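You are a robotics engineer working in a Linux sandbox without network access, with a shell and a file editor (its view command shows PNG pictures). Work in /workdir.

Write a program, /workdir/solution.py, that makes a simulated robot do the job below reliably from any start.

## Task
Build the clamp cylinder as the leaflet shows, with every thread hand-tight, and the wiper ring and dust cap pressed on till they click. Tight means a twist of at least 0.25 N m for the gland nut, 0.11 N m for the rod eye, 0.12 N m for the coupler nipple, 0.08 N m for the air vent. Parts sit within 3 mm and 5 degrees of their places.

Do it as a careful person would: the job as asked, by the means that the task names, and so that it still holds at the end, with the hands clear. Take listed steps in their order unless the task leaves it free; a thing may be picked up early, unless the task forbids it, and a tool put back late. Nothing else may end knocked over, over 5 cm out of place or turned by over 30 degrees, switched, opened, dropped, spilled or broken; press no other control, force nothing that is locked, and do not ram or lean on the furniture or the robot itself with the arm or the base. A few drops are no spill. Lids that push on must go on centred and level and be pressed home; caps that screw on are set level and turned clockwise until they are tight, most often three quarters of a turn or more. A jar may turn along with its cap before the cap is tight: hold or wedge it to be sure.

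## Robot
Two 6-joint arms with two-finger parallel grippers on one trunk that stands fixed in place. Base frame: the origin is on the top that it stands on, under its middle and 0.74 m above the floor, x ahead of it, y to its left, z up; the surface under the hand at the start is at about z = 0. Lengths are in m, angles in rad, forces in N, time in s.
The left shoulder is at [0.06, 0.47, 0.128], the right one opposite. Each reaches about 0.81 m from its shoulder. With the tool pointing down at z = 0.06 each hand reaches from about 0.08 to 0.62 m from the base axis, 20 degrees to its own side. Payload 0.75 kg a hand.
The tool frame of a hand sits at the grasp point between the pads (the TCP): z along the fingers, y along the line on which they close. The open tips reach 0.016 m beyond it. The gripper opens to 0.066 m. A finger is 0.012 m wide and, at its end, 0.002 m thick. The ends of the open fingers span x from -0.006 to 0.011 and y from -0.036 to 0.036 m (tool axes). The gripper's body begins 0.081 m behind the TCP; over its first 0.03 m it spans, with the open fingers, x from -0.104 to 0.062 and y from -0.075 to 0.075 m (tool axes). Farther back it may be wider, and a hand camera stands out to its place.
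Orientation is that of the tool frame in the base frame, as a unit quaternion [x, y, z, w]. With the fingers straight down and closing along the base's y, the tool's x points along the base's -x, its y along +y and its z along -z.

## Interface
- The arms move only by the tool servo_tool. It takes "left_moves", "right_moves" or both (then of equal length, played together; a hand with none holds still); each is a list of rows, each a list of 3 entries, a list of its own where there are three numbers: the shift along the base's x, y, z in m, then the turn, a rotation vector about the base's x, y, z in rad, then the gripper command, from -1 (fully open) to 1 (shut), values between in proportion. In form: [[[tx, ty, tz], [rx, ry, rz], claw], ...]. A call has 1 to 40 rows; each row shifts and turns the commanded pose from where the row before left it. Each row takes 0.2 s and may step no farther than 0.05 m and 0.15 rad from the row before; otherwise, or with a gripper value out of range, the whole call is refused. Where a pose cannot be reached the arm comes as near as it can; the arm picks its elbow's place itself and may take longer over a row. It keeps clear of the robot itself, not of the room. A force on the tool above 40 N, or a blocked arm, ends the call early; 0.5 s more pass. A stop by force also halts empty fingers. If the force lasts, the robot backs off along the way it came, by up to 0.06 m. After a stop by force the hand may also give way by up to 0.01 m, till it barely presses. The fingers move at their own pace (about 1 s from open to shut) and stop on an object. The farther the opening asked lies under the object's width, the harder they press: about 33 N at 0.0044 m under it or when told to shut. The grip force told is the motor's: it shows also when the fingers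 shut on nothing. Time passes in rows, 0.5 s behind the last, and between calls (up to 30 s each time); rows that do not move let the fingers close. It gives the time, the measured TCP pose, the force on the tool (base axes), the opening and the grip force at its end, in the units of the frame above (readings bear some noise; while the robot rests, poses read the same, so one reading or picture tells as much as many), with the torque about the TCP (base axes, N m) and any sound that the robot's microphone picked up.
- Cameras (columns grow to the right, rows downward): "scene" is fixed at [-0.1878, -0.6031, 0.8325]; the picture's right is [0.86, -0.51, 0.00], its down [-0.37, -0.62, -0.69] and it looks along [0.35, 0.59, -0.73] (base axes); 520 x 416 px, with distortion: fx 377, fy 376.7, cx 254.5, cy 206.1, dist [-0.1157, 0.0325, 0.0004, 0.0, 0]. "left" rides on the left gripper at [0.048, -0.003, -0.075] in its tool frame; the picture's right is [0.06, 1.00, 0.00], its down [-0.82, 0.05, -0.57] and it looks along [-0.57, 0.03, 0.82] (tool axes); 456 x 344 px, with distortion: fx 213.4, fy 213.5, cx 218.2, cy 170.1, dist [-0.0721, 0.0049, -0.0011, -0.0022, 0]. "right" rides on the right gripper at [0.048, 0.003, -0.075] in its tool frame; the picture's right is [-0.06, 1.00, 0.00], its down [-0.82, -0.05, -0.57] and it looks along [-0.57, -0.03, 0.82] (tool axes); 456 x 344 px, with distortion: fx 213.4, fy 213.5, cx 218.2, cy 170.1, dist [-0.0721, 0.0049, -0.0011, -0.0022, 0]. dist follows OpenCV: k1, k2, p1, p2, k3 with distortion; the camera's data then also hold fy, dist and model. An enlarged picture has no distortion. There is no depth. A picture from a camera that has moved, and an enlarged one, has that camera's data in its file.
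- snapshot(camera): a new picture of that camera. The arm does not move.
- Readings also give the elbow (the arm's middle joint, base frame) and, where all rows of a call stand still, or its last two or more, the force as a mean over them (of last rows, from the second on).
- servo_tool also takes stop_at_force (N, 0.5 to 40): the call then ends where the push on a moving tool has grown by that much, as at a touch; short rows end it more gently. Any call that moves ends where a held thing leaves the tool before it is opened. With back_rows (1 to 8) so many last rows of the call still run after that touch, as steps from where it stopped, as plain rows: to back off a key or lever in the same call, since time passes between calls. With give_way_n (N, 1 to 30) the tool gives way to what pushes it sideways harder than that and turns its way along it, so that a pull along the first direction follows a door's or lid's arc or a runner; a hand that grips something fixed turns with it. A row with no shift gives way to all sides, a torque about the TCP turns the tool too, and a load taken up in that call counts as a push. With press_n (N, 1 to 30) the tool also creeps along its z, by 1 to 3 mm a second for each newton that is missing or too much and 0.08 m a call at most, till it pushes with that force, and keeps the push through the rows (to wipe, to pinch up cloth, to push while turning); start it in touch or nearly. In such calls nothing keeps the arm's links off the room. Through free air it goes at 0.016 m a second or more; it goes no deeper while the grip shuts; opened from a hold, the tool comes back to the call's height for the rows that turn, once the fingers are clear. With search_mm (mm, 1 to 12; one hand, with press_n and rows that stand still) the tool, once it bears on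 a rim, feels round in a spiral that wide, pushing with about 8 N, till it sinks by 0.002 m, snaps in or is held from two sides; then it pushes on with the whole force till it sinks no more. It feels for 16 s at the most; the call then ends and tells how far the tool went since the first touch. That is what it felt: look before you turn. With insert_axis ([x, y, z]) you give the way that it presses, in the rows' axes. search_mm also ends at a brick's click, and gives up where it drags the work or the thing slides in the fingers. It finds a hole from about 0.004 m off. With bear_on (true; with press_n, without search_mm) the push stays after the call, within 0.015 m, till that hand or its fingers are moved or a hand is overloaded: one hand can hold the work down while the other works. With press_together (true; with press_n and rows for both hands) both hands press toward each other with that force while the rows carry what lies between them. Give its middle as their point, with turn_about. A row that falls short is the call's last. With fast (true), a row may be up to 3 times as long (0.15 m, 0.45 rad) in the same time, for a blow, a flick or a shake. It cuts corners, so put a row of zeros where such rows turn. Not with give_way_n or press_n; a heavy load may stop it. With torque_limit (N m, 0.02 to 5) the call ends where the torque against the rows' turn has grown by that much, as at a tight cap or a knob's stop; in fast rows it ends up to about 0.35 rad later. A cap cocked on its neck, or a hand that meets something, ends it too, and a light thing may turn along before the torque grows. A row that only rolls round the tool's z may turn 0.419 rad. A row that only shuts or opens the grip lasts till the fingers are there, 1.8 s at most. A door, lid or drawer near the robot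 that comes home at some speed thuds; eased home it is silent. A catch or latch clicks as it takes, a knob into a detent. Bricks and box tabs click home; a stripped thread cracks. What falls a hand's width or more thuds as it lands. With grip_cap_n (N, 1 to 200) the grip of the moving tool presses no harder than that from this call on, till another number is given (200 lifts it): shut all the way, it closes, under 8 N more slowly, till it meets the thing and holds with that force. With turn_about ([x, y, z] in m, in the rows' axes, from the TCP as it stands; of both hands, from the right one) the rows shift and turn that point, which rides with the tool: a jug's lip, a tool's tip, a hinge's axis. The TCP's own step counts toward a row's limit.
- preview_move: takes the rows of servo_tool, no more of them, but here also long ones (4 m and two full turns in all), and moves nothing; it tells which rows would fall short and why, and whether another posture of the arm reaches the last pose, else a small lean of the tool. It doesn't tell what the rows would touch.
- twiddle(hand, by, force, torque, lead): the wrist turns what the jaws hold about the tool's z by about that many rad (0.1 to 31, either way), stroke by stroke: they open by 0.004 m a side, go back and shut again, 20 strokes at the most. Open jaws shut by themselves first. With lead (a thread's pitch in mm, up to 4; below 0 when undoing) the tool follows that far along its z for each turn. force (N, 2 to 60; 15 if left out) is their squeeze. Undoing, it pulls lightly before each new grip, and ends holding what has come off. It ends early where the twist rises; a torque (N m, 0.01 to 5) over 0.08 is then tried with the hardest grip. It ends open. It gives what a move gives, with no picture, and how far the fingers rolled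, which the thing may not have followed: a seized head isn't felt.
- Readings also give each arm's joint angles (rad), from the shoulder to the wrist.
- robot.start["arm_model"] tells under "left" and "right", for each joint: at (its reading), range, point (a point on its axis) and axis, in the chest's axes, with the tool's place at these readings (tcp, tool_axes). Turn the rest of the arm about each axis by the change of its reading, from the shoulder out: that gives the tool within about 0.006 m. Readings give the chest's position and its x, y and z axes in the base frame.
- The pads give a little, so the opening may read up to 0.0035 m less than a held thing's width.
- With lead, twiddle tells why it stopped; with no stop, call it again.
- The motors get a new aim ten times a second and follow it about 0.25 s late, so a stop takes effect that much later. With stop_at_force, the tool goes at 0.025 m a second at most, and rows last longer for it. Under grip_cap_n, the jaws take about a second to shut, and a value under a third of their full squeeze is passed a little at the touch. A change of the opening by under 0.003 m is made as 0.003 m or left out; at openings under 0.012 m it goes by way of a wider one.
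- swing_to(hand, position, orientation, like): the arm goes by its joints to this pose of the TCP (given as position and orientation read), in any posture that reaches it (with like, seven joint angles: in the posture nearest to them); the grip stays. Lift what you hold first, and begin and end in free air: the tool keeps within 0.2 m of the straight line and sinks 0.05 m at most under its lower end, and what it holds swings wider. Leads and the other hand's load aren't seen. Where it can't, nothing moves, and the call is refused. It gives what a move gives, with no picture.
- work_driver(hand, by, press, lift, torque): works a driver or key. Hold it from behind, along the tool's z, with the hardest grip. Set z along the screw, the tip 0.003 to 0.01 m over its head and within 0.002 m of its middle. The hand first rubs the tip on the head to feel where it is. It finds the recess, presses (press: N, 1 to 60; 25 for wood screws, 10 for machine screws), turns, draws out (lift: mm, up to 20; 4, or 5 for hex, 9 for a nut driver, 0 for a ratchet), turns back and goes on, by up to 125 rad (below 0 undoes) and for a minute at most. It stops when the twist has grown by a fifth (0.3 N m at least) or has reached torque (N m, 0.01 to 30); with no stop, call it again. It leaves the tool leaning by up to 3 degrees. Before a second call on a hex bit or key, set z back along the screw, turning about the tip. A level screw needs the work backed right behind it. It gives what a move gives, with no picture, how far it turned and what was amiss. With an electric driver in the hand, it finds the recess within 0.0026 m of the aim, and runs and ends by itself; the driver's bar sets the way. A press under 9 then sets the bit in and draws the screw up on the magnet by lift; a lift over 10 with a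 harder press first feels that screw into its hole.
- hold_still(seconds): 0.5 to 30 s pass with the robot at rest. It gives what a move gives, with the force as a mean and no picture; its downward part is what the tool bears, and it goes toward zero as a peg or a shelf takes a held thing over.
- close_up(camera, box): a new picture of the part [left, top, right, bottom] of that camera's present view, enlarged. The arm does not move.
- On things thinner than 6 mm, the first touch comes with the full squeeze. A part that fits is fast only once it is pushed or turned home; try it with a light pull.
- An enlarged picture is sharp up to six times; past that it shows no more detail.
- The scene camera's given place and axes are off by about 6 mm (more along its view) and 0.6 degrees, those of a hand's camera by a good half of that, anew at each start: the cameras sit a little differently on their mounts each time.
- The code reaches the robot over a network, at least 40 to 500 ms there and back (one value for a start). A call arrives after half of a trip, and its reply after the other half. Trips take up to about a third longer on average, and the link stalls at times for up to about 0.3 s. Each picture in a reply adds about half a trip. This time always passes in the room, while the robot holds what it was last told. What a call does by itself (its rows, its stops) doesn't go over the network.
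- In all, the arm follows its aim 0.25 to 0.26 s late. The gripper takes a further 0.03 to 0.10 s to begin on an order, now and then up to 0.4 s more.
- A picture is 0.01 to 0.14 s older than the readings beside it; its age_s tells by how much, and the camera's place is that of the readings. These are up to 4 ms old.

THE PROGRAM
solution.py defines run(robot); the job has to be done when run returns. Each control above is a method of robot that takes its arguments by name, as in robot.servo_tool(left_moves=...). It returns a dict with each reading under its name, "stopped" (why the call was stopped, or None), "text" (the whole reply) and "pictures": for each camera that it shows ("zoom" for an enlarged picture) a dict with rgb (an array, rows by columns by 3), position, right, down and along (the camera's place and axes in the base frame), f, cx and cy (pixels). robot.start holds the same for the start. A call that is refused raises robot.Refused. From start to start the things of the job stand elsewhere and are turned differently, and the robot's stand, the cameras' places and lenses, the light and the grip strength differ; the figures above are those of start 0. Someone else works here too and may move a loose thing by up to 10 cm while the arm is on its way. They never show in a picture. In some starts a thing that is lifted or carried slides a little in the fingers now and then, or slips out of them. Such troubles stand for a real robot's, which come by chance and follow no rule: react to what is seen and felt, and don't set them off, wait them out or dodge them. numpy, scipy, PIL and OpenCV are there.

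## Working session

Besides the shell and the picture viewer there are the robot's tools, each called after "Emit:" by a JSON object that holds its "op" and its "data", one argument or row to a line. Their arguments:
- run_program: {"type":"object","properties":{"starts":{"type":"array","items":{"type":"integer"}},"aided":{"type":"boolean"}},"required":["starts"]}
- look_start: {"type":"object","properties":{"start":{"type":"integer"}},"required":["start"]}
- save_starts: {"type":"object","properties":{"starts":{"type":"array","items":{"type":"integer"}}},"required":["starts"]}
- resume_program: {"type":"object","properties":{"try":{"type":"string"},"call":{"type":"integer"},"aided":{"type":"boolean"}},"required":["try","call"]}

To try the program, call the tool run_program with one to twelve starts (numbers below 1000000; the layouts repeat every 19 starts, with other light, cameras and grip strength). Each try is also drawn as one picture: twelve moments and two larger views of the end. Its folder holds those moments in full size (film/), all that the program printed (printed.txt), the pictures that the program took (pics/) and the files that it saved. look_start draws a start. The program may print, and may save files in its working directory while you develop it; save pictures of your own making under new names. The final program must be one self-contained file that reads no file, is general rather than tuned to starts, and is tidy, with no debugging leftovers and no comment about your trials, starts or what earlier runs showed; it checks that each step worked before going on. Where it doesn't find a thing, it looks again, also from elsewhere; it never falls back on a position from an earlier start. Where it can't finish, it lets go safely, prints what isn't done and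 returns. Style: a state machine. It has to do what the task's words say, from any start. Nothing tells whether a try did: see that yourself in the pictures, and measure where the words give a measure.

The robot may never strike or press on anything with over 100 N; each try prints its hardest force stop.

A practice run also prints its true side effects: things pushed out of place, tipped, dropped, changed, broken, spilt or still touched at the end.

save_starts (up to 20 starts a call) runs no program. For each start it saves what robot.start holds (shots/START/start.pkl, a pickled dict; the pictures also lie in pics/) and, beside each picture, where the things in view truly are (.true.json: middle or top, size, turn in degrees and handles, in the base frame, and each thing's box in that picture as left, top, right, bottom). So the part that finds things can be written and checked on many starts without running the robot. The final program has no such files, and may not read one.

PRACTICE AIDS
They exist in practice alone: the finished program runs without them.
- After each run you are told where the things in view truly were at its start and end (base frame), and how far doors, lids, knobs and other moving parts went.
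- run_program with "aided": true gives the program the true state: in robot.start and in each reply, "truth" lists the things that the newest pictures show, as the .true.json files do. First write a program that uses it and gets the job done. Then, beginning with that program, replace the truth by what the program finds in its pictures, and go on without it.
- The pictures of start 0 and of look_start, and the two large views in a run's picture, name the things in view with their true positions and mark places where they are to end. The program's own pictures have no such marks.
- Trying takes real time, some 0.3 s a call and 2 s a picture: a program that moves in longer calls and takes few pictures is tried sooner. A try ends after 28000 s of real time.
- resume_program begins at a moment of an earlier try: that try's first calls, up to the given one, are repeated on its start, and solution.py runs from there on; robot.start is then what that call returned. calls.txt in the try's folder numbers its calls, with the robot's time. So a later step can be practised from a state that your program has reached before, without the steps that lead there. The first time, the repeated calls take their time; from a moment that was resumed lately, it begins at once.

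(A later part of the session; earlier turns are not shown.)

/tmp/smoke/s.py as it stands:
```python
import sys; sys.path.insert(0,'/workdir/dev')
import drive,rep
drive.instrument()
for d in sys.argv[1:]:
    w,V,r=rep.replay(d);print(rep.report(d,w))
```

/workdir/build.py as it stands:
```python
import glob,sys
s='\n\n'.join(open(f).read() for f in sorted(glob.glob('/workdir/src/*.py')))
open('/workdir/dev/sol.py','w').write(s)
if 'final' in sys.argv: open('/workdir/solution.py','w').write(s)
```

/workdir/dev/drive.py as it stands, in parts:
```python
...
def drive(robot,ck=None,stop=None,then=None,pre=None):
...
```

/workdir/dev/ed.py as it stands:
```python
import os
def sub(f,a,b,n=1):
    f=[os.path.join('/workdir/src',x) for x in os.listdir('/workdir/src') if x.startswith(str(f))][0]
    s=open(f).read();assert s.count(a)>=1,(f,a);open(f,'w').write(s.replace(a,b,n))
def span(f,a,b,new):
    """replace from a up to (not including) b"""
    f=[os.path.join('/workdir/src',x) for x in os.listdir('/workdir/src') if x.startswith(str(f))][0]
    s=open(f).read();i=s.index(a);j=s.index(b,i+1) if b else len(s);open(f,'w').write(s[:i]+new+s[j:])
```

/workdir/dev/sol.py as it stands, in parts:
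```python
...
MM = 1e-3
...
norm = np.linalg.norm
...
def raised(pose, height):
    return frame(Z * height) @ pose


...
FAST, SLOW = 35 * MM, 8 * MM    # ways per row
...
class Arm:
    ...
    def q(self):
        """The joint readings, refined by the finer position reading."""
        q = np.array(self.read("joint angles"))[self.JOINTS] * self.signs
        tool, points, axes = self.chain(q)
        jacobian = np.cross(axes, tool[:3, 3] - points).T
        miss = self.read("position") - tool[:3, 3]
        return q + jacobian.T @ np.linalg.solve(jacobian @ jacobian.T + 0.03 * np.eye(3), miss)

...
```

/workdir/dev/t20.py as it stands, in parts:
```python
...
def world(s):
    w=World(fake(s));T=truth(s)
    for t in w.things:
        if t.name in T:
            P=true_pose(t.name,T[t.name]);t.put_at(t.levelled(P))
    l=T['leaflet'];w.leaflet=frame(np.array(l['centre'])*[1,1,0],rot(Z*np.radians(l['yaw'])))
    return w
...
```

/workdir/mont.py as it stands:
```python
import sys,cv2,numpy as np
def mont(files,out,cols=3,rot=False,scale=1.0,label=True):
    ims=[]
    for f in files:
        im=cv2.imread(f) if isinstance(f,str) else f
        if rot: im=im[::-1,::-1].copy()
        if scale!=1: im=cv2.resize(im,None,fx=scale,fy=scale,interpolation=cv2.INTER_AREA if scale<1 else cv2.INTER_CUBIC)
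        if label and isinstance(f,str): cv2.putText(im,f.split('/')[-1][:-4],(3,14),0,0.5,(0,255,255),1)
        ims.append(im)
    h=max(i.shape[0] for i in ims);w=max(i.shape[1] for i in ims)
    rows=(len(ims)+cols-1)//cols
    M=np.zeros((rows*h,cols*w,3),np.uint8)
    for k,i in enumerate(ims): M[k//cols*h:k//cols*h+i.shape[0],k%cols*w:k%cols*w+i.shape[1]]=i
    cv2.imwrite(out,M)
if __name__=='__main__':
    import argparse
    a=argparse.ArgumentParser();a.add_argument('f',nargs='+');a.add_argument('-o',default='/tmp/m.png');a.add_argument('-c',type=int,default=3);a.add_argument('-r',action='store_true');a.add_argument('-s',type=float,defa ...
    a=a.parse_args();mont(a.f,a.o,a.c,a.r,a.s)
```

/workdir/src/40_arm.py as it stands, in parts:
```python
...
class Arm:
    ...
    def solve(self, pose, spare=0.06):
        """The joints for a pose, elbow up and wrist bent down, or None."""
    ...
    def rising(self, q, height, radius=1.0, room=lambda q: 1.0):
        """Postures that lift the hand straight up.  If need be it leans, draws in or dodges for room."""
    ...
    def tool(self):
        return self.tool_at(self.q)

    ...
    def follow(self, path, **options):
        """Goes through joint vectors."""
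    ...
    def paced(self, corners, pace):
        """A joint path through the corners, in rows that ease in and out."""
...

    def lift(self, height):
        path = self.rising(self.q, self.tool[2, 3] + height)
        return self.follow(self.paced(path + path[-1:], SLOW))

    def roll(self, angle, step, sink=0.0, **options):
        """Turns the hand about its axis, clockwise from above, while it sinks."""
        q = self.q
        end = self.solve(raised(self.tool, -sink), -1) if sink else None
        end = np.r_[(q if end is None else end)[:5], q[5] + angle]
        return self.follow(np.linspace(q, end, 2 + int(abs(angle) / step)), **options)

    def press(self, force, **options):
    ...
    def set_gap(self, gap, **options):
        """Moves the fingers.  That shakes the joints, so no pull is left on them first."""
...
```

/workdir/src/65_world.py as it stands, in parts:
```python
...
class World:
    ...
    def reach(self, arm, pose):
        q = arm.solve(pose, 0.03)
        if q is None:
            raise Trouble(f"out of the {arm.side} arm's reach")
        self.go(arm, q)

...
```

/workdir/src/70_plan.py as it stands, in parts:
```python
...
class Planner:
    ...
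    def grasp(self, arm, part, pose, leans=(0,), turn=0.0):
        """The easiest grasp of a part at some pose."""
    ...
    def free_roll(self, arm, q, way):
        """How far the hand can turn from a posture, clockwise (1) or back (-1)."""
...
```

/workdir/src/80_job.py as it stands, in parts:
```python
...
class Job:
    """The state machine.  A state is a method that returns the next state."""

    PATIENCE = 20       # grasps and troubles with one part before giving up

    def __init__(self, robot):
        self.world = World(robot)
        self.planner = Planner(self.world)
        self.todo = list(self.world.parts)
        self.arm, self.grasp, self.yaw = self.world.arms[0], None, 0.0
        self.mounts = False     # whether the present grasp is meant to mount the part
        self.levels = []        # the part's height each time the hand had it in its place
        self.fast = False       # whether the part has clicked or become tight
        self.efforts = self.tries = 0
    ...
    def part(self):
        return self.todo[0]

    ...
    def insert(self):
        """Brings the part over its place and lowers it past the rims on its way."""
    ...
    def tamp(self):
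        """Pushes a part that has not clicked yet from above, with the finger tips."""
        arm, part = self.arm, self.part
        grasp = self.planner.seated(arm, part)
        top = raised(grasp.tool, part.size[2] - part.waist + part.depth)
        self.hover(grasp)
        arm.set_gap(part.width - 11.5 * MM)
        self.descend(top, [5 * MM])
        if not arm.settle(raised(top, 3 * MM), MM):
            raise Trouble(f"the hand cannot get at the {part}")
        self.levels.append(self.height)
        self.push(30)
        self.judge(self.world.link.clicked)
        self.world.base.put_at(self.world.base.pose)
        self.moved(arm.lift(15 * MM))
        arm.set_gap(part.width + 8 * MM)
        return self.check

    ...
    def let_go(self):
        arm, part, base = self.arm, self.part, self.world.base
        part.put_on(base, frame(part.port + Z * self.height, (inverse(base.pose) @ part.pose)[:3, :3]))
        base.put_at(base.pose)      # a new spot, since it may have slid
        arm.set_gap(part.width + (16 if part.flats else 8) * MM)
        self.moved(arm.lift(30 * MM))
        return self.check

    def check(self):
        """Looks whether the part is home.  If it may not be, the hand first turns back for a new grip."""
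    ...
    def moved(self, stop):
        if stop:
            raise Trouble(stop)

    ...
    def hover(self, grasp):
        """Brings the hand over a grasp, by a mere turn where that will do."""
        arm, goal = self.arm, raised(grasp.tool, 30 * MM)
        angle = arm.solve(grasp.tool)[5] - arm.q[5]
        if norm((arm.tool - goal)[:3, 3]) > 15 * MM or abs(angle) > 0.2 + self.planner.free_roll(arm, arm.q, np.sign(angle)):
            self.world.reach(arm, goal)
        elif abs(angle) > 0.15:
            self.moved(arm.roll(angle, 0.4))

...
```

```bash
cd /workdir; grep "801 MOUNTED" runs/046_start3/dbg.txt | cut -c150-900; grep "882 MOUNTED" runs/046_start3/dbg.txt | cut -c1-900; python3 mont.py runs/046_start3/v_0792* runs/046_start3/v_0801* runs/046_start3/v_0882* -c 3 -s 0.9 -o /tmp/a.png; cat src/50_view.py | sed -n 85,192p
```

```text
 0.13, 0.11, 0.12, 0.14, 0.27, 0.09, 0.27] n [249, 248] [  1.2  -0.3 174.6] axis [   1.7   -1.9 1000. ] change [0. 0. 0. 0. 0. 0.]
   882 MOUNTED rod eye True e [0.13, 0.15, 0.16, 0.16, 0.04, 0.12, 0.11, 0.06, 0.16, 0.1, 0.15, 0.15, 0.14, 0.14, 0.15, 0.16, 0.22, 0.14, 0.23, 0.24, 0.74] n [263, 258] [  1.1   0.3 174.7] axis [   5.3   -1.9 1000. ] change [   1.1    0.3   -0.8    5.2    3.2 1350.4]
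                    cv2.fillConvexPoly(mask, cv2.convexHull(corners), 1)
        return mask

    def outline(self, shape, pose, others=()):
        """The visible edge points of a body, with their pixels and normals."""
        eye = self.pose[:3, 3]
        spacing = max(1.2 * MM, 6 * self.pixel_size(pose[:3, 3]))
        edges = [solid.edges(carry(inverse(pose), eye), spacing) for solid in shape]
        points, directions = map(np.vstack, zip(*edges))
        points, directions = carry(pose, points), directions @ pose[:3, :3].T
        pixels = self.project(points)
        tangents = self.project(points + directions * 0.1 * MM) - pixels
        shown = self.contains(pixels)
        shown[shown] = ~hidden(points[shown], eye, [(shape, pose), *self.fingers(), *others])
        return points[shown], pixels[shown], unit(tangents[shown] @ [[0, 1], [-1, 0]])

    def find_edges(self, pixels, normals, reach):
        """The offset of the best edge along each normal, and its weight."""
        half = int(np.ceil(2 * reach)) + 3
        offsets = np.arange(-half, half + 1) * 0.5
        profiles = 0
        for aside in (-1.5, 0, 1.5):
            probes = ((pixels + aside * normals @ [[0, 1], [-1, 0]])[:, None]
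                      + normals[:, None] * offsets[:, None]).astype(np.float32)
            profiles = profiles + cv2.remap(self.tones, probes, None, cv2.INTER_LINEAR,
                                            borderMode=cv2.BORDER_REPLICATE) / 3
        slope = norm(profiles[:, 2:] - profiles[:, :-2], axis=2)
        before, here, after = slope[:, :-2], slope[:, 1:-1], slope[:, 2:]
        offsets = offsets[2:-2]
        merit = ((here >= after) & (here > before)) * np.minimum(here, 0.06) \
            * np.exp(-0.5 * (offsets / (0.6 * reach)) ** 2)
        best = np.arange(len(pixels)), merit.argmax(1)
        bow = np.minimum(before[best] - 2 * here[best] + after[best], -1e-9)
        weights = np.clip((here[best] - 0.008) / 0.03, 0, 1) * (merit[best] > 0)
        shifts = np.clip(0.25 * (before[best] - after[best]) / bow, -0.5, 0.5)
        return offsets[best[1]] + shifts, weights

    def agreement(self, pixels, normals, shifts, blur):
        """For each shift, how well the picture's edges run along an outline (up to 1)."""
        if blur not in self.slopes:
            tones = cv2.GaussianBlur(self.tones, (0, 0), blur) if blur else self.tones
            dx, dy = (cv2.Sobel(tones, cv2.CV_32F, *d) * np.hypot(1, blur) / 8 for d in ((1, 0), (0, 1)))
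            self.slopes[blur] = np.dstack([(dx * dx).sum(2), (dx * dy).sum(2), (dy * dy).sum(2)])
        probes = (shifts[:, None] + pixels).astype(np.float32)
        xx, xy, yy = np.moveaxis(cv2.remap(self.slopes[blur], probes, None, cv2.INTER_LINEAR), -1, 0)
        u, v = normals.T
        across = np.maximum(xx * u * u + 2 * xy * u * v + yy * v * v, 0)
        energy = xx + yy + 1e-9
        return ((2 * (across / energy) ** 2 - 0.75) / 1.25 * energy / (energy + 0.012 ** 2)).mean(1)

    def filling(self, tint, body, others, shifts):
        """For each shift, how well a tint fills a body's silhouette and ends there (up to 1)."""
        inside, blocked = self.cover([body]), self.cover([*self.fingers(), *others])
        width = max(2.5, 0.14 * np.sqrt(inside.sum()))
        around = cv2.distanceTransform(1 - inside, cv2.DIST_L2, 3)
        means = []
        for mask in (inside > 0, (around > 1) & (around < 1 + width)):
            pixels = np.argwhere(mask & (blocked == 0))[:, ::-1]
            if len(pixels) < 10:
                return np.zeros(len(shifts))
            pixels = pixels[np.linspace(0, len(pixels) - 1, 199).astype(int)]
            probes = (shifts[:, None] + pixels).astype(np.float32)
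            means.append(cv2.remap(self.tint(tint), probes, None, cv2.INTER_NEAREST).mean(1))
        return means[0] - means[1]


class Fit:
    """A body's pose, drawn onto the edges in a view.

    The spread tells how far the pose may be from the first guess: shifts along
    and turns about the given axes.
    """

    def __init__(self, view, shape, guess, spread, others=(), axes=np.eye(3), reach=2 * MM):
        self.view, self.pose, self.score, self.count = view, guess, 0.0, 0
        scale = max(min(view.pixel_size(carry(guess, solid.centre)) for solid in shape), 0.02 * MM)
        prior = np.kron(np.eye(2), axes.T) / np.array(spread)[:, None]
        fine = max(1.5, 0.4 * MM / scale)
        for reach in np.geomspace(max(reach / scale, 2 * fine), fine, 5):
            points, pixels, normals = view.outline(shape, self.pose, others)
            if len(points) < 12:
                self.score = 0.0
                return
            offsets, weights = view.find_edges(pixels, normals, reach)
            jacobian = self.jacobian(points, normals)
            step, drift = np.zeros(6), prior @ difference(self.pose, guess)
            for _ in range(4):
                misses = jacobian @ step - offsets
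                trust = weights / (1 + (4 * misses / reach) ** 2) / (0.8 * reach) ** 2
                self.hessian = jacobian.T @ (jacobian * trust[:, None])
                self.gradient = jacobian.T @ (trust * misses)
                change = np.linalg.solve(self.hessian + prior.T @ prior,
                                         -self.gradient - prior.T @ (drift + prior @ step))
                step += change
            self.gradient += self.hessian @ change
            self.pose = nudged(self.pose, step)
        _, pixels, normals = view.outline(shape, self.pose, others)
        self.count = len(pixels)
        if self.count:
            self.score = view.agreement(pixels, normals, np.zeros((1, 2)), 0)[0]

    def jacobian(self, points, normals):
        """How a nudge of the pose moves the edge points along their normals."""
        camera = self.view.pose
        seen = carry(inverse(camera), points)
        pulls = np.c_[normals, -(normals * seen[:, :2]).sum(1) / seen[:, 2]]
        pulls = pulls * self.view.f / seen[:, 2:] @ camera[:3, :3].T
        return np.c_[pulls, np.cross(points - self.pose[:3, 3], pulls)]
```

View /tmp/a.png

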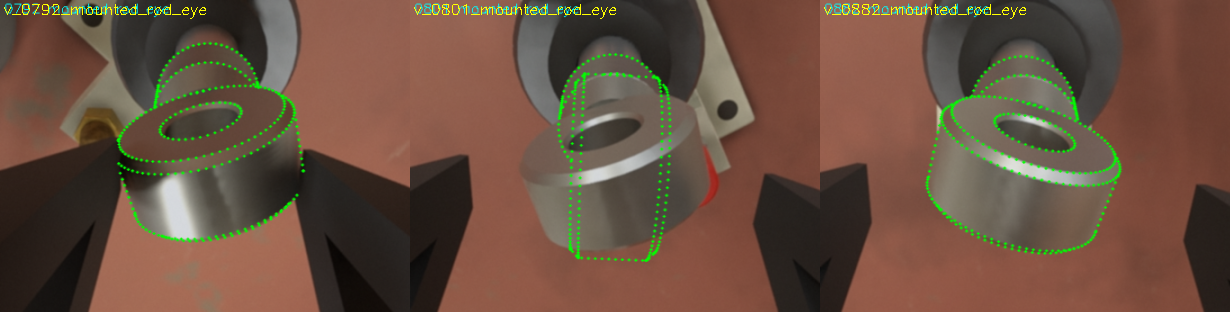

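```bash
cd /workdir; cat src/60_things.py
```

```text
# ---------------------------------------------------------------- things and their recognition

SURE = 0.85     # the quality of a fit that leaves no doubt


class Thing:
    """A thing of the job.  It is at a spot, on a parent (thing or arm), or lost.

    It can rest on the table at each of its tilts, in degrees and the likeliest first;
    at a tilt below 0 it lies on its edge.
    """

    def __init__(self, name, tint, tilts=(0,), turned=False, clarity=0.78):
        self.name, self.tint, self.shape = name, tint, SHAPES[name]
        self.clarity = clarity      # how well it usually shows; shiny things mirror the table
        self.points = skin(self.shape, 4 * MM)
        low, high = self.points.min(0), self.points.max(0)
        self.centre, self.size = (low + high) / 2, high - low
        self.tilts, self.turned = np.radians(tilts), turned
        self.spot = self.parent = self.local = None
        self.last_seen, self.trust = None, 0.0

    def __str__(self):
        return self.name

    @property
    def pose(self):
        if self.parent is not None:
            return None if self.parent.pose is None else self.parent.pose @ self.local
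        return self.spot.pose if self.spot else None

    @property
    def middle(self):
        return carry(self.pose, self.centre)

    @property
    def body(self):
        return self.shape, self.pose

    def put_at(self, pose):
        self.spot, self.parent = Spot(pose), None

    def put_on(self, parent, local):
        self.spot, self.parent, self.local, self.trust = None, parent, local, 1.0

    def lose(self):
        self.last_seen, self.trust = self.middle, 0.0
        self.spot = self.parent = None

    def resting(self, middle, yaw, tilt):
        """Its pose on the table with its middle over a point."""
        rotation = rot(Z * yaw) @ rot(X * abs(tilt)) @ rot(Z * PI / 2 * (tilt < 0))
        position = middle - rotation @ self.centre
        position[2] = -(self.points @ rotation[2]).min() if tilt else 0
        return frame(position, rotation)

    def ways_to_rest(self, view, pixel):
        """The resting poses that show its middle at a pixel, or its foot if it is slender."""
        anchors = [self.centre] + [0.15 * self.centre] * int(self.size[2] > 3 * self.size[0])
        for anchor, tilt in itertools.product(anchors, self.tilts[:1 if self.last_seen is None else None]):
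            alike = self.turned and abs(np.sin(tilt)) < 0.1
            for yaw in [0] if alike else np.arange(20) * PI / 10:
                pose = self.resting(np.zeros(3), yaw, tilt)
                point = carry(pose, anchor)
                yield frame(view.on_level(pixel, point[2]) - point) @ pose

    def levelled(self, pose):
        """The resting pose nearest to a measured one."""
        tilt = self.tilts[np.argmin(abs(abs(self.tilts) - angle_between(pose[:3, 2], Z)))]
        yaw = heading(pose[:3, 2]) + PI / 2 if abs(np.sin(tilt)) > 0.1 else heading(pose[:3, 0])
        return self.resting(carry(pose, self.centre), yaw, tilt)


class Part(Thing):
    """A thing to be mounted, with heights in mm.

    The pads hold it at its waist, and the finger tips reach deeper by depth.
    Its foot goes down over the port, past the rims, to where it enters; from
    there it falls, is pushed, or is screwed to its seat.
    """

    def __init__(self, name, tint, tilts, waist, depth, width, rims, entry, seat, port=(0, 0),
                 flats=0, clarity=0.78, squeeze=200, push=0, clicks=False, torque=0, pitch=0):
        super().__init__(name, tint, tilts, not flats, clarity)
        self.waist, self.depth, self.width = waist * MM, depth * MM, width * MM
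        self.rims, self.entry, self.seat = np.array(rims) * MM, entry * MM, seat * MM
        self.port = np.r_[port[:2], 0] * MM
        self.flats, self.squeeze = flats, squeeze
        self.push, self.clicks, self.torque, self.pitch = push, clicks, torque, pitch * MM
        self.sinks = entry - seat > 20

    def between_pads(self, local):
        """From where to where it reaches across the jaws, given its pose in the tool frame."""
        points = carry(local, self.points)
        across = points[points[:, 2] < max(TIP + 2 * MM, points[:, 2].min() + MM), 1]
        return across.min(), across.max()


def parts_in_order():
    return [
        Part("air vent", "brass", (90, 0, 180), 14, 2.5, 17, [88], 84, 79.7, VENT_PORT,
             flats=6, clarity=0.66, torque=0.08, pitch=0.8),
        Part("coupler nipple", "grey", (90, 0, 180), 15.5, 3, 22, [54], 48, 43.2, NIPPLE_PORT,
             flats=6, clarity=0.58, torque=0.12, pitch=1.3),
        Part("dust cap", "red", (0, 180, 90), 12, 5, 23, [84], 70, 65, NIPPLE_PORT, clicks=True),
        Part("piston rod", "grey", (0, 95), 96, 6, 18, [112], 25, 24.5, clarity=0.63),
        Part("stop tube", "grey", (0, 90), 15, 6, 26, [183.5, 166], 104, 44.5),
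        Part("return spring", "green", (0, 90), 26, 6, 35.4, [183.5, 112], 95, 44.5, squeeze=15),
        Part("guide bush", "brass", (0, 180, 77), 18, 5, 46, [183.5, 166, 112], 103, 98),
        Part("rod seal", "blue", (0, 90), 4, 2, 30, [183.5, 166], 122, 120, push=10),
        Part("gland nut", "grey", (0, 180, 90), 14, 6, 58, [183.5, 137, 120, 112], 105.5, 99.4,
             torque=0.25, pitch=1.5),
        Part("wiper ring", "grey", (0, 180, 90), 6, 2.5, 35, [183.5, 159], 135, 131, clicks=True),
        Part("rod eye", "grey", (97, 0, -82), 35, 9, 16, [183.5], 175.5, 170.3,
             flats=2, clarity=0.66, push=20, torque=0.11, pitch=1.25)]


def square(half, steps):
    return grid(*[np.linspace(-half, half, 2 * steps + 1)] * 2)


def match(view, thing, guesses, reach, spread, others):
    """The best fit of a thing near any of the guesses, which may be reach pixels off.

    Its quality, about 1 for a true fit, joins the evidence of colour and edges.
    """
    def slide(pose, half, steps, edges):
        shifts = square(half, steps)
        merit = view.filling(thing.tint, (thing.shape, pose), others, shifts)
        if edges:
            _, pixels, normals = view.outline(thing.shape, pose, others)
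            if len(pixels):
                merit = merit + view.agreement(pixels, normals, shifts, round(half / steps))
        middle = carry(pose, thing.centre)
        moved = view.on_level(view.project(middle) + shifts[merit.argmax()], middle[2])
        return merit.max(), frame(moved - middle) @ pose

    found = sorted((slide(pose, reach, 8, False) for pose in guesses), key=lambda f: -f[0])
    best = None
    for merit, pose in found[:4]:
        if merit < max(0.15, found[0][0] - 0.2):
            break
        scale = view.pixel_size(carry(pose, thing.centre))
        pose = slide(pose, max(reach / 5, 3 * MM / scale), 6, True)[1]
        fit = Fit(view, thing.shape, pose, spread, others, reach=max(2 * MM, thing.size.max() / 25))
        filling = view.filling(thing.tint, (thing.shape, fit.pose), others, np.zeros((1, 2)))[0]
        fit.quality = np.sqrt(max(filling, 0) * max(fit.score, 0)) / thing.clarity
        if best is None or fit.quality > best.quality:
            best = fit
    return best


def best_fit(view, shape, guesses, spread, others, axes=np.eye(3)):
    """The best fit from any of the guesses, which come with the likeliest first."""
    best = None
    for count, guess in enumerate(guesses):
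        fit = Fit(view, shape, guess, spread, others, axes, 3 * MM)
        if best is None or fit.score > best.score + 0.03:
            best = fit
        if best.score > 0.65 - 0.015 * count:
            break
    return best


def blobs(mask):
    """The pixels of each patch of a mask, the largest first."""
    count, labels = cv2.connectedComponents(mask.astype(np.uint8))
    sizes = np.bincount(labels.ravel())
    return [np.argwhere(labels == i)[:, ::-1]
            for i in sorted(range(1, count), key=lambda i: -sizes[i]) if sizes[i] > 20]


def grown(mask, pixels):
    return cv2.dilate(mask.astype(np.uint8), np.ones((2 * pixels + 1,) * 2, np.uint8)) > 0
```

```bash
cd /workdir/dev; cat > /tmp/e1.py <<'E'
import sys;sys.path.insert(0,'/workdir/dev')
from ed import *
sub(60,'if best.score > 0.65 - 0.015 * count:','if best.score > max(0.4, 0.65 - 0.015 * count):')
span(40,'    def lift(','    def roll(','''    def lift(self, height):
        """Lifts the hand, twice if it has been weighing on something."""
        goal = self.tool[2, 3] + height
        for _ in range(2):
            path = self.rising(self.q, goal)
            stop = self.follow(self.paced(path + path[-1:], SLOW))
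            if stop or self.tool[2, 3] > goal - 9 * MM:
                break
        return stop

''')
sub(80,'''        self.moved(arm.lift(30 * MM))
        return self.check

''','''        self.moved(arm.lift(self.HOVER))
        return self.check

''')
sub(80,'''before giving up
''','''before giving up
    HOVER = 36 * MM     # from this far above a grasp, the open hand can turn freely
''')
span(80,'        arm, goal = self.arm, raised(grasp.tool, 30 * MM)','        elif abs(angle) > 0.15','''        arm, goal = self.arm, raised(grasp.tool, self.HOVER)
        angle = arm.solve(grasp.tool)[5] - arm.q[5]
        free = self.planner.free_roll(arm, arm.q, np.sign(angle))
        if norm((arm.tool - goal)[:3, 3]) > 12 * MM or abs(angle) > free + 0.2:
            self.world.reach(arm, goal)
''')
sub(80,'self.moved(arm.lift(15 * MM))\n        arm.set_gap(part.width + 8 * MM)','self.moved(arm.lift(20 * MM))\n        arm.set_gap(part.width + 8 * MM)')
E
python3 /tmp/e1.py; cd ..; python3 build.py; cat > solution.py <<'E'
import sys; sys.path.insert(0,'/workdir/dev')
from drive import *
def run(robot): drive(robot)
E
cp solution.py dev/wrapper.py; cd /tmp/smoke && python3 s.py /workdir/runs/044_start33 2>&1 | tail -3
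```

```text
body:6/1.12 hold:9/1.16 vent:8/1.07 nipp:11/0.88 cap:8/1.11 rod:7/1.27 tube:5/1.15 spri:5/1.15 bush:6/1.13 seal:4/1.13 nut:9/1.15 ring:7/1.02 eye:11/1.03
```

Emit:
{"op": "run_program", "data": {
  "starts": [38,39,40,43,44,45,46,50]
}}

```text
start 38: the program ran to its end; ended at 1357 s after 839 calls; force stops 0; side effects: none; picture: runs/049_start38/film.png
truly, at the start (base frame, m): cylinder body middle [0.146, 0.085, 0.056], turned 169.0 degrees; piston rod middle [0.275, 0.22, 0.08], turned 23.0 degrees; stop tube middle [0.133, 0.175, 0.015], turned 11.0 degrees; return spring middle [0.21, 0.484, 0.027], turned 54.0 degrees; guide bush middle [0.249, 0.354, 0.011], turned -60.0 degrees; rod seal middle [-0.016, 0.342, 0.004], turned 60.0 degrees; coupler nipple middle [0.317, -0.318, 0.011], turned 7.0 degrees; air vent middle [0.004, -0.335, 0.009], turned -106.0 degrees; dust cap middle [0.288, -0.42, 0.011], turned 97.0 degrees; gland nut middle [0.314, -0.064, 0.02], turned 106.0 degrees; wiper ring middle [0.204, -0.043, 0.006], turned 122.0 degrees; rod eye middle [0.039, -0.128, 0.011], turned -89.0 degrees; leaflet middle [0.489, 0.137, 0.133], turned -97.0 degrees; fitting holder middle [0.1, -0.225, 0.01], turned -90.0 degrees
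truly, at the end (base frame, m): cylinder body middle [0.145, 0.088, 0.056], turned 170.0 degrees; piston rod middle [0.156, 0.086, 0.104], turned -107.0 degrees; stop tube middle [0.156, 0.085, 0.059], turned 52.0 degrees; rod seal middle [0.156, 0.086, 0.124], turned 4.0 degrees; coupler nipple middle [0.084, 0.099, 0.063], turned 14.0 degrees; air vent middle [0.215, 0.075, 0.095], turned 30.0 degrees; dust cap middle [0.084, 0.099, 0.076], turned -161.0 degrees; gland nut middle [0.156, 0.086, 0.119], turned -8.0 degrees; wiper ring middle [0.156, 0.086, 0.139], turned 121.0 degrees; rod eye middle [0.156, 0.086, 0.195], turned -9.0 degrees; leaflet middle [0.489, 0.137, 0.133], turned -97.0 degrees; fitting holder middle [0.1, -0.225, 0.01], turned -90.0 degrees
The cylinder is built.

start 39: the program ran to its end; ended at 1633 s after 946 calls; force stops 0; side effects: none; picture: runs/049_start39/film.png
truly, at the start (base frame, m): cylinder body middle [0.425, -0.159, 0.056], turned 62.0 degrees; piston rod middle [0.196, 0.27, 0.08], turned 32.0 degrees; stop tube middle [0.181, -0.031, 0.015], turned -26.0 degrees; return spring middle [0.02, 0.154, 0.027], turned 31.0 degrees; guide bush middle [0.278, 0.397, 0.011], turned 74.0 degrees; rod seal middle [0.078, 0.144, 0.004], turned -89.0 degrees; coupler nipple middle [0.251, 0.066, 0.011], turned 114.0 degrees; air vent middle [0.139, -0.128, 0.009], turned 122.0 degrees; dust cap middle [0.177, -0.309, 0.011], turned -146.0 degrees; gland nut middle [0.239, -0.109, 0.02], turned 86.0 degrees; rod eye middle [0.02, -0.19, 0.011], turned 79.0 degrees; leaflet middle [0.471, 0.235, 0.133], turned -89.0 degrees; fitting holder middle [0.1, -0.225, 0.01], turned -90.0 degrees
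truly, at the end (base frame, m): cylinder body middle [0.423, -0.161, 0.056], turned 62.0 degrees; piston rod middle [0.418, -0.171, 0.104], turned 173.0 degrees; coupler nipple middle [0.453, -0.106, 0.063], turned 31.0 degrees; air vent middle [0.389, -0.224, 0.095], turned 75.0 degrees; dust cap middle [0.453, -0.106, 0.076], turned -88.0 degrees; gland nut middle [0.418, -0.171, 0.119], turned -141.0 degrees; wiper ring middle [0.418, -0.171, 0.139], turned -29.0 degrees; rod eye middle [0.418, -0.171, 0.195], turned 64.0 degrees; leaflet middle [0.471, 0.235, 0.133], turned -89.0 degrees; fitting holder middle [0.1, -0.225, 0.01], turned -90.0 degrees
set_down: stopped in row 7 (left hand): the held thing left the tool; the commanded pose is now the measured one
set_down: stopped in row 4 (right hand): the held thing left the tool; the commanded pose is now the measured one
The cylinder is built.

start 40: the program ran to its end; ended at 1566 s after 937 calls; force stops 0; side effects: none; picture: runs/049_start40/film.png
truly, at the start (base frame, m): cylinder body middle [0.125, -0.046, 0.056], turned -103.0 degrees; piston rod middle [0.064, 0.305, 0.08], turned -123.0 degrees; stop tube middle [0.289, 0.328, 0.015], turned -139.0 degrees; return spring middle [0.208, 0.27, 0.027], turned -102.0 degrees; guide bush middle [0.316, 0.149, 0.011], turned 169.0 degrees; rod seal middle [0.219, 0.007, 0.004], turned 9.0 degrees; coupler nipple middle [0.318, -0.021, 0.011], turned -120.0 degrees; air vent middle [0.211, -0.284, 0.009], turned -71.0 degrees; dust cap middle [0.101, -0.336, 0.011], turned -80.0 degrees; gland nut middle [0.386, -0.252, 0.02], turned 179.0 degrees; wiper ring middle [0.255, -0.088, 0.006], turned -62.0 degrees; rod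 eye middle [0.021, -0.238, 0.011], turned 21.0 degrees; leaflet middle [0.507, 0.202, 0.133], turned -88.0 degrees; fitting holder middle [0.1, -0.225, 0.01], turned -90.0 degrees
truly, at the end (base frame, m): cylinder body middle [0.124, -0.054, 0.056], turned -104.0 degrees; piston rod middle [0.127, -0.042, 0.104], turned -117.0 degrees; stop tube middle [0.126, -0.042, 0.059], turned -127.0 degrees; return spring middle [0.126, -0.041, 0.071], turned 106.0 degrees; guide bush middle [0.127, -0.042, 0.109], turned 170.0 degrees; rod seal middle [0.127, -0.042, 0.124], turned -111.0 degrees; coupler nipple middle [0.109, -0.114, 0.063], turned -179.0 degrees; dust cap middle [0.109, -0.114, 0.076], turned -89.0 degrees; gland nut middle [0.127, -0.042, 0.119], turned 19.0 degrees; wiper ring middle [0.127, -0.042, 0.139], turned -48.0 degrees; rod eye middle [0.127, -0.042, 0.195], turned 77.0 degrees; leaflet middle [0.507, 0.202, 0.133], turned -88.0 degrees; fitting holder middle [0.1, -0.225, 0.01], turned -90.0 degrees
The cylinder is built.

start 43: the program ran to its end; ended at 1202 s after 758 calls; force stops 0; side effects: none; picture: runs/049_start43/film.png
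truly, at the start (base frame, m): cylinder body middle [0.011, 0.162, 0.056], turned 91.0 degrees; piston rod middle [0.141, -0.067, 0.08], turned 33.0 degrees; stop tube middle [0.246, 0.298, 0.015], turned 112.0 degrees; return spring middle [0.114, 0.132, 0.027], turned -107.0 degrees; guide bush middle [0.259, 0.187, 0.011], turned 72.0 degrees; rod seal middle [0.191, 0.067, 0.004], turned 56.0 degrees; coupler nipple middle [0.267, -0.365, 0.011], turned 153.0 degrees; air vent middle [0.207, -0.365, 0.009], turned -77.0 degrees; dust cap middle [0.206, -0.08, 0.011], turned -141.0 degrees; gland nut middle [0.304, -0.148, 0.02], turned 95.0 degrees; wiper ring middle [0.015, -0.226, 0.006], turned 162.0 degrees; rod eye middle [0.22, -0.225, 0.011], turned 90.0 degrees; leaflet middle [0.479, 0.089, 0.133], turned -97.0 degrees; fitting holder middle [0.1, -0.225, 0.01], turned -90.0 degrees
truly, at the end (base frame, m): cylinder body middle [0.009, 0.165, 0.056], turned 90.0 degrees; piston rod middle [0.141, -0.067, 0.08], turned 33.0 degrees; stop tube middle [0.246, 0.298, 0.015], turned 112.0 degrees; return spring middle [0.114, 0.132, 0.027], turned -107.0 degrees; guide bush middle [0.259, 0.187, 0.011], turned 72.0 degrees; rod seal middle [0.191, 0.067, 0.004], turned 56.0 degrees; coupler nipple middle [0.267, -0.365, 0.011], turned 153.0 degrees; air vent middle [0.009, 0.094, 0.099], turned -152.0 degrees; dust cap middle [0.206, -0.08, 0.011], turned -141.0 degrees; gland nut middle [0.304, -0.148, 0.02], turned 95.0 degrees; wiper ring middle [0.015, -0.226, 0.006], turned 162.0 degrees; rod eye middle [0.22, -0.225, 0.011], turned 90.0 degrees; fitting holder middle [0.1, -0.225, 0.01], turned -90.0 degrees
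Not done: air vent, coupler nipple, dust cap, piston rod, stop tube, return spring, guide bush, rod seal, gland nut, wiper ring, rod eye

start 44: the program ran to its end; ended at 1383 s after 863 calls; force stops 0; side effects: none; picture: runs/049_start44/film.png
truly, at the start (base frame, m): cylinder body middle [0.274, -0.076, 0.056], turned 122.0 degrees; piston rod middle [0.044, 0.328, 0.08], turned -54.0 degrees; stop tube middle [0.085, 0.16, 0.015], turned 82.0 degrees; return spring middle [0.153, 0.185, 0.027], turned -119.0 degrees; guide bush middle [0.23, 0.213, 0.011], turned 89.0 degrees; rod seal middle [0.15, 0.071, 0.004], turned -134.0 degrees; coupler nipple middle [0.137, -0.262, 0.012], turned -179.0 degrees; air vent middle [0.132, 0.013, 0.009], turned -70.0 degrees; dust cap middle [0.073, -0.156, 0.011], turned -161.0 degrees; gland nut middle [0.193, -0.345, 0.02], turned 13.0 degrees; wiper ring middle [0.005, -0.276, 0.006], turned 90.0 degrees; rod eye middle [0.258, -0.244, 0.011], turned 11.0 degrees; fitting holder middle [0.099, -0.258, 0.01], turned -90.0 degrees; leaflet middle [0.478, 0.107, 0.133], turned -88.0 degrees
truly, at the end (base frame, m): cylinder body middle [0.273, -0.079, 0.056], turned 123.0 degrees; piston rod middle [0.279, -0.089, 0.104], turned 16.0 degrees; stop tube middle [0.279, -0.089, 0.059], turned -63.0 degrees; return spring middle [0.279, -0.09, 0.071], turned 67.0 degrees; guide bush middle [0.279, -0.089, 0.109], turned 80.0 degrees; rod seal middle [0.279, -0.089, 0.124], turned 133.0 degrees; coupler nipple middle [0.239, -0.027, 0.063], turned -180.0 degrees; air vent middle [0.312, -0.139, 0.095], turned 165.0 degrees; dust cap middle [0.239, -0.027, 0.076], turned -147.0 degrees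; gland nut middle [0.279, -0.089, 0.119], turned -158.0 degrees; wiper ring middle [0.279, -0.089, 0.139], turned 45.0 degrees; rod eye middle [0.279, -0.089, 0.195], turned -55.0 degrees; fitting holder middle [0.096, -0.259, 0.01], turned -91.0 degrees
pick: the air vent is not where it was
The cylinder is built.

start 45: the program ran to its end; ended at 2687 s after 1421 calls; force stops 1, the hardest at 42 N; side effects: none; picture: runs/049_start45/film.png
truly, at the start (base frame, m): cylinder body middle [0.186, -0.061, 0.056], turned -104.0 degrees; piston rod middle [0.272, 0.357, 0.08], turned 119.0 degrees; stop tube middle [0.16, 0.339, 0.015], turned 101.0 degrees; return spring middle [0.1, 0.261, 0.027], turned 24.0 degrees; guide bush middle [0.265, 0.161, 0.011], turned 42.0 degrees; rod seal middle [0.133, 0.094, 0.004], turned -10.0 degrees; coupler nipple middle [0.252, -0.191, 0.011], turned -166.0 degrees; air vent middle [0.214, -0.215, 0.009], turned 73.0 degrees; dust cap middle [0.085, -0.054, 0.011], turned -147.0 degrees; gland nut middle [0.292, -0.079, 0.02], turned -81.0 degrees; wiper ring middle [0.131, -0.334, 0.006], turned -141.0 degrees; rod eye middle [0.004, -0.151, 0.011], turned -95.0 degrees; leaflet middle [0.498, 0.169, 0.133], turned -94.0 degrees; fitting holder middle [0.1, -0.225, 0.01], turned -90.0 degrees
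truly, at the end (base frame, m): cylinder body middle [0.186, -0.063, 0.056], turned -103.0 degrees; piston rod middle [0.188, -0.051, 0.104], turned -118.0 degrees; stop tube middle [0.188, -0.051, 0.059], turned 39.0 degrees; return spring middle [0.188, -0.052, 0.071], turned 136.0 degrees; guide bush middle [0.188, -0.051, 0.109], turned 15.0 degrees; rod seal middle [0.188, -0.051, 0.124], turned 170.0 degrees; coupler nipple middle [0.172, -0.124, 0.063], turned 120.0 degrees; air vent middle [0.202, 0.007, 0.095], turned 120.0 degrees; dust cap middle [0.172, -0.124, 0.076], turned -60.0 degrees; gland nut middle [0.188, -0.052, 0.119], turned 133.0 degrees; wiper ring middle [0.188, -0.052, 0.139], turned -121.0 degrees; rod eye middle [0.188, -0.051, 0.195], turned 78.0 degrees; leaflet middle [0.498, 0.169, 0.133], turned -94.0 degrees; fitting holder middle [0.1, -0.231, 0.01], turned -91.0 degrees
set_down: stopped in row 7 (right hand): the held thing left the tool; the commanded pose is now the measured one
pick: stopped in row 8 (right hand): the held thing left the tool; the commanded pose is now the measured one
pick: the coupler nipple is not where it was
pick: the coupler nipple is not where it was
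pick: the dust cap is not where it was
insert: stopped in row 9 (right hand): the held thing left the tool; the commanded pose is now the measured one
insert: the return spring is not in the fingers
pick: the return spring is not where it was
pick: the return spring is not where it was
pick: stopped in row 2 (right hand): the force on the tool passed its limit at 42 N (the readings are from after the stop); the commanded pose is now the measured one
pick: the return spring is not where it was
pick: the return spring is not where it was
set_down: the return spring is not where it was
The cylinder is built.

start 46: the program ran to its end; ended at 750 s after 318 calls; force stops 0; side effects: none; picture: runs/049_start46/film.png
truly, at the start (base frame, m): cylinder body middle [0.072, 0.209, 0.056], turned -118.0 degrees; piston rod middle [0.185, 0.173, 0.08], turned 6.0 degrees; stop tube middle [0.363, 0.08, 0.015], turned 110.0 degrees; return spring middle [0.289, 0.327, 0.027], turned 108.0 degrees; guide bush middle [0.201, 0.289, 0.011], turned -7.0 degrees; rod seal middle [0.252, 0.126, 0.004], turned 21.0 degrees; coupler nipple middle [0.292, -0.177, 0.011], turned 103.0 degrees; air vent middle [0.239, -0.22, 0.009], turned -103.0 degrees; dust cap middle [0.159, 0.05, 0.011], turned -138.0 degrees; gland nut middle [0.165, -0.05, 0.02], turned -95.0 degrees; wiper ring middle [0.362, -0.179, 0.006], turned -91.0 degrees; rod eye middle [0.035, -0.144, 0.011], turned 164.0 degrees; leaflet middle [0.463, 0.33, 0.133], turned -91.0 degrees
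truly, at the end (base frame, m): cylinder body middle [0.072, 0.209, 0.056], turned -118.0 degrees; piston rod middle [0.185, 0.173, 0.08], turned 6.0 degrees; stop tube middle [0.363, 0.08, 0.015], turned 110.0 degrees; return spring middle [0.289, 0.327, 0.027], turned 108.0 degrees; guide bush middle [0.201, 0.289, 0.011], turned -7.0 degrees; rod seal middle [0.252, 0.126, 0.004], turned 21.0 degrees; coupler nipple middle [0.292, -0.177, 0.011], turned 103.0 degrees; air vent middle [0.098, 0.26, 0.097], turned -4.0 degrees; dust cap middle [0.159, 0.05, 0.011], turned -138.0 degrees; gland nut middle [0.165, -0.05, 0.02], turned -95.0 degrees; wiper ring middle [0.362, -0.179, 0.006], turned -91.0 degrees; rod eye middle [0.035, -0.144, 0.011], turned 164.0 degrees; leaflet middle [0.463, 0.33, 0.133], turned -91.0 degrees
pick: the air vent is not where it was
check: the air vent is not in its place
choose: the air vent is nowhere to be seen
check: the air vent is not in its place
choose: the air vent is nowhere to be seen
check: the air vent is not in its place
choose: the air vent is nowhere to be seen
check: the air vent is not in its place
Not done: air vent, coupler nipple, dust cap, piston rod, stop tube, return spring, guide bush, rod seal, gland nut, wiper ring, rod eye

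start 50: the program ran to its end; ended at 1379 s after 672 calls; force stops 0; side effects: none; picture: runs/049_start50/film.png
truly, at the start (base frame, m): cylinder body middle [0.128, -0.014, 0.056], turned -97.0 degrees; piston rod middle [0.282, -0.133, 0.08], turned 56.0 degrees; stop tube middle [0.318, 0.03, 0.015], turned -104.0 degrees; return spring middle [0.145, 0.223, 0.027], turned -163.0 degrees; guide bush middle [0.056, 0.257, 0.011], turned 128.0 degrees; rod seal middle [0.247, 0.088, 0.004], turned -54.0 degrees; coupler nipple middle [0.038, -0.087, 0.011], turned 79.0 degrees; air vent middle [0.143, -0.192, 0.009], turned 30.0 degrees; dust cap middle [-0.046, -0.316, 0.011], turned -22.0 degrees; gland nut middle [0.232, 0.011, 0.02], turned -53.0 degrees; wiper ring middle [0.282, -0.233, 0.006], turned -9.0 degrees; rod eye middle [-0.045, -0.238, 0.011], turned 103.0 degrees; leaflet middle [0.461, 0.135, 0.133], turned -90.0 degrees; fitting holder middle [0.05, -0.275, 0.01], turned -90.0 degrees
truly, at the end (base frame, m): cylinder body middle [0.129, -0.019, 0.056], turned -98.0 degrees; piston rod middle [0.13, -0.007, 0.104], turned 69.0 degrees; guide bush middle [0.13, -0.007, 0.109], turned 149.0 degrees; rod seal middle [0.131, -0.008, 0.164], turned -165.0 degrees; coupler nipple middle [0.12, -0.081, 0.063], turned 0.0 degrees; air vent middle [0.139, 0.051, 0.095], turned -2.0 degrees; dust cap middle [0.12, -0.081, 0.076], turned -62.0 degrees; gland nut middle [0.257, -0.05, 0.02], turned -52.0 degrees; wiper ring middle [0.282, -0.233, 0.006], turned -9.0 degrees; rod eye middle [-0.045, -0.238, 0.011], turned 103.0 degrees; leaflet middle [0.461, 0.135, 0.133], turned -90.0 degrees; fitting holder middle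 [0.05, -0.275, 0.01], turned -90.0 degrees
check: the rod seal is not in its place
choose: the rod seal is nowhere to be seen
check: the rod seal is not in its place
choose: the rod seal is nowhere to be seen
check: the rod seal is not in its place
choose: the rod seal is nowhere to be seen
check: the rod seal is not in its place
Not done: rod seal, gland nut, wiper ring, rod eye
```

```bash
cd /workdir/runs; grep -n "== insert" 049_start43/dbg.txt | head -3; awk '/== insert/{f=1} f' 049_start43/dbg.txt | head -62 | cut -c1-170
```

```text
205:== insert air vent call 123 t249 [168.3 211.1  29.9] tilt 5.4
== insert air vent call 123 t249 [168.3 211.1  29.9] tilt 5.4
   124 t254 servo l 14  [ 13.2  87.5 135.3] F 0 -2 3 Tz -0.04 roll 0.422 gap 16.0 26   
   125 HELD air vent True e [0.63, 0.65, 0.56] n [129, 128] [ 1.4  0.6 32.8] axis [-104.9    1.7 -994.5] change [ 0.1  0.   0.4 -0.7 18.5 -0.2]
   127 t257 servo l 4  [ 11.4  90.3 123.4] F 0 -4 1 Tz -0.05 roll 0.438 gap 16.0 26   
     lower to 92.0 True [ 0.4 -0.3 92.6]
     settled True [ 0.2  0.3  0.6  2.8 -2.2  6.2] -> [ 0.2  0.3  0.6  2.8 -2.2  6.2] in 0
   128 t259 servo l 3  [ 10.9  90.1 113.7] F 0 -1 4 Tz 0.05 roll 0.421 gap 16.0 26   
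     lower to 84.0 True [-0.2  0.4 82.9]
     lower to 84.0 True [-0.2  0.4 82.9]
== fasten air vent call 128 t259 [10.6 90.2 82.9] tilt 0.3
== screw air vent call 128 t259 [10.6 90.2 82.9] tilt 0.3
   129 t260 servo l 8 {'stop_at_force': 1} [ 10.9  90.1 113.7] F 0 1 -2 Tz 0.02 roll 0.421 gap 16.0 26 stopped in row 3 (left hand): the force on the tool changed by as m
== let_go air vent call 129 t260 [10.6 90.2 82.9] tilt 0.3
   130 t262 servo l 2  [ 11.4  92.5 113.7] F 1 1 -1 Tz -0.07 roll 0.422 gap 33.0 0   
   131 t264 servo l 7  [ 11.5  92.8 145.9] F -0 0 -4 Tz 0.05 roll 0.422 gap 33.0 0   
== check air vent call 131 t264 [11.  90.4 82.9] tilt 0.3
   132 t266 servo l 6  [ 12.   93.5 148.2] F 1 1 -3 Tz -0.05 roll 2.457 gap 33.0 0   
   zoom 133 cylinder body q1.14 e0.82 n231 [  9.4 162.   57. ] [-0.6  0.3  0.4  2.1 -3.4 -0.7]
   134 MOUNTED air vent True e [0.8] n [167] [-59.9   0.1  82.5] axis [  -1.     7.4 1000. ] change [  0.1   0.1  -0.3 -10.9  -5.6   5.4]
== regrip air vent call 134 t266 [10.3 90.9 82.5] tilt 0.4
   135 t270 servo l 4  [  7.3  87.9 126.9] F 1 5 -1 Tz -0.06 roll 2.48 gap 33.0 0   
   136 t271 servo l 2  [ 12.7  86.2 114.1] F -0 -0 1 Tz 0.05 roll 2.475 gap 33.0 0   
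   137 t273 servo l 1  [ 13.4  89.8 106.8] F -0 -4 1 Tz 0.07 roll 2.473 gap 33.0 0   
     settled True [ 0.3 -3.2  6.4 -0.8  1.7  7.8] -> [ 1.   0.3 -1.   2.4 -0.2  5.3] in 1
   138 t274 servo l 2 {'grip_cap_n': 200} [ 13.1  89.9 106.3] F -0 -2 1 Tz 0.1 roll 2.468 gap 16.0 26   
== fasten air vent call 138 t274 [10.4 90.8 82.5] tilt 0.4
== screw air vent call 138 t274 [10.4 90.8 82.5] tilt 0.4
   139 t275 servo l 2 {'torque_limit': 0.12, 'press_n': 3} [ 13.2  89.4 105.9] F 1 -2 6 Tz 0.13 roll 2.225 gap 16.0 27   
   140 t277 servo l 8 {'stop_at_force': 1} [ 13.2  89.4 105.9] F 0 -1 3 Tz 0.04 roll 2.217 gap 16.0 26 stopped in row 3 (left hand): the force on the tool changed by as m
== let_go air vent call 140 t277 [10.3 90.5 82.2] tilt 0.5
   141 t278 servo l 2  [ 13.   89.5 105.9] F -1 -4 1 Tz 0.04 roll 2.217 gap 33.0 0   
   142 t281 servo l 7  [ 13.7  91.8 137.3] F 0 0 -3 Tz 0.0 roll 2.217 gap 33.0 0   
== check air vent call 142 t281 [10.4 90.8 82.2] tilt 0.5
   zoom 143 cylinder body q1.14 e0.82 n270 [  9.3 162.2  56.7] [-0.2 -0.1  0.2 -0.4 -1.8 -1.2]
   144 MOUNTED air vent True e [0.75] n [150] [-59.8  -0.   82.7] axis [  -3.5    8.7 1000. ] change [ 0.2 -0.   0.5 -0.7 -7.4 12. ]
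== regrip air vent call 144 t281 [10.2 91.  82.7] tilt 0.5
   145 t284 servo l 2  [ 13.4  87.9 128.7] F 1 -2 2 Tz -0.07 roll 2.224 gap 33.0 0   
   146 t285 servo l 2  [ 12.8  89.1 112. ] F 0 -2 2 Tz -0.08 roll 2.231 gap 33.0 0   
   147 t286 servo l 1  [ 12.1  89.5 107.2] F 0 0 2 Tz -0.02 roll 2.232 gap 33.0 0   
     settled True [ 0.4 -0.4  4.  -2.6 -0.   2.6] -> [-0.3  0.1 -0.8  0.  -0.4  1.6] in 1
   148 t288 servo l 2 {'grip_cap_n': 200} [ 12.9  89.5 106. ] F 1 1 0 Tz -0.06 roll 2.234 gap 16.0 26   
== fasten air vent call 148 t288 [10.3 90.9 82.7] tilt 0.5
== screw air vent call 148 t288 [10.3 90.9 82.7] tilt 0.5
   149 t289 servo l 8 {'stop_at_force': 1} [ 12.9  89.5 106. ] F -0 -1 0 Tz 0.02 roll 2.234 gap 16.0 25 stopped in row 3 (left hand): the force on the tool changed by as 
== let_go air vent call 149 t289 [10.3 90.9 82.7] tilt 0.5
   150 t291 servo l 2  [ 12.6  89.6 106. ] F 0 1 -0 Tz -0.06 roll 2.234 gap 33.0 0   
   151 t293 servo l 7  [ 12.6  90.8 137.4] F 1 -0 -4 Tz -0.04 roll 2.234 gap 33.0 0   
== check air vent call 151 t293 [10.2 90.8 82.7] tilt 0.5
   zoom 152 cylinder body q1.14 e0.83 n305 [  9.2 162.2  56.6] [-0.2 -0.   0.1 -0.4 -1.2 -0.7]
   153 MOUNTED air vent True e [0.76] n [149] [-59.7  -0.1  82.6] axis [  -2.8    8.  1000. ] change [ 0.3 -0.1 -0.1  0.7  0.9 11.1]
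== regrip air vent call 153 t293 [10.  91.1 82.6] tilt 0.5
   154 t296 servo l 2  [ 11.2  88.2 127.8] F -1 -1 3 Tz -0.07 roll 2.238 gap 33.0 0   
   155 t297 servo l 2  [ 11.9  88.4 113. ] F 1 -1 3 Tz -0.04 roll 2.244 gap 33.0 0   
   156 t299 servo l 1  [ 12.3  89.8 108. ] F 1 -1 3 Tz -0.03 roll 2.244 gap 33.0 0   
     settled True [-0.4 -1.1  5.1  0.6 -0.4  3.1] -> [ 0.1  0.3  0.1  0.3 -2.1  2.2] in 1
   157 t300 servo l 2 {'grip_cap_n': 200} [ 12.5  89.4 107.8] F 0 1 0 Tz -0.01 roll 2.244 gap 16.0 26   
== fasten air vent call 157 t300 [10.1 90.9 82.6] tilt 0.5
== screw air vent call 157 t300 [10.1 90.9 82.6] tilt 0.5
   158 t302 servo l 8 {'stop_at_force': 1} [ 12.5  89.4 107.8] F 0 -2 0 Tz 0.06 roll 2.244 gap 16.0 26 stopped in row 3 (left hand): the force on the tool changed by as m
== let_go air vent call 158 t302 [10.1 90.9 82.6] tilt 0.5
   159 t303 servo l 2  [ 12.7  90.9 107.8] F 1 0 -1 Tz -0.04 roll 2.244 gap 33.0 0   
   160 t305 servo l 7  [ 12.8  91.2 138.5] F -0 -1 -4 Tz -0.02 roll 2.244 gap 33.0 0   
```

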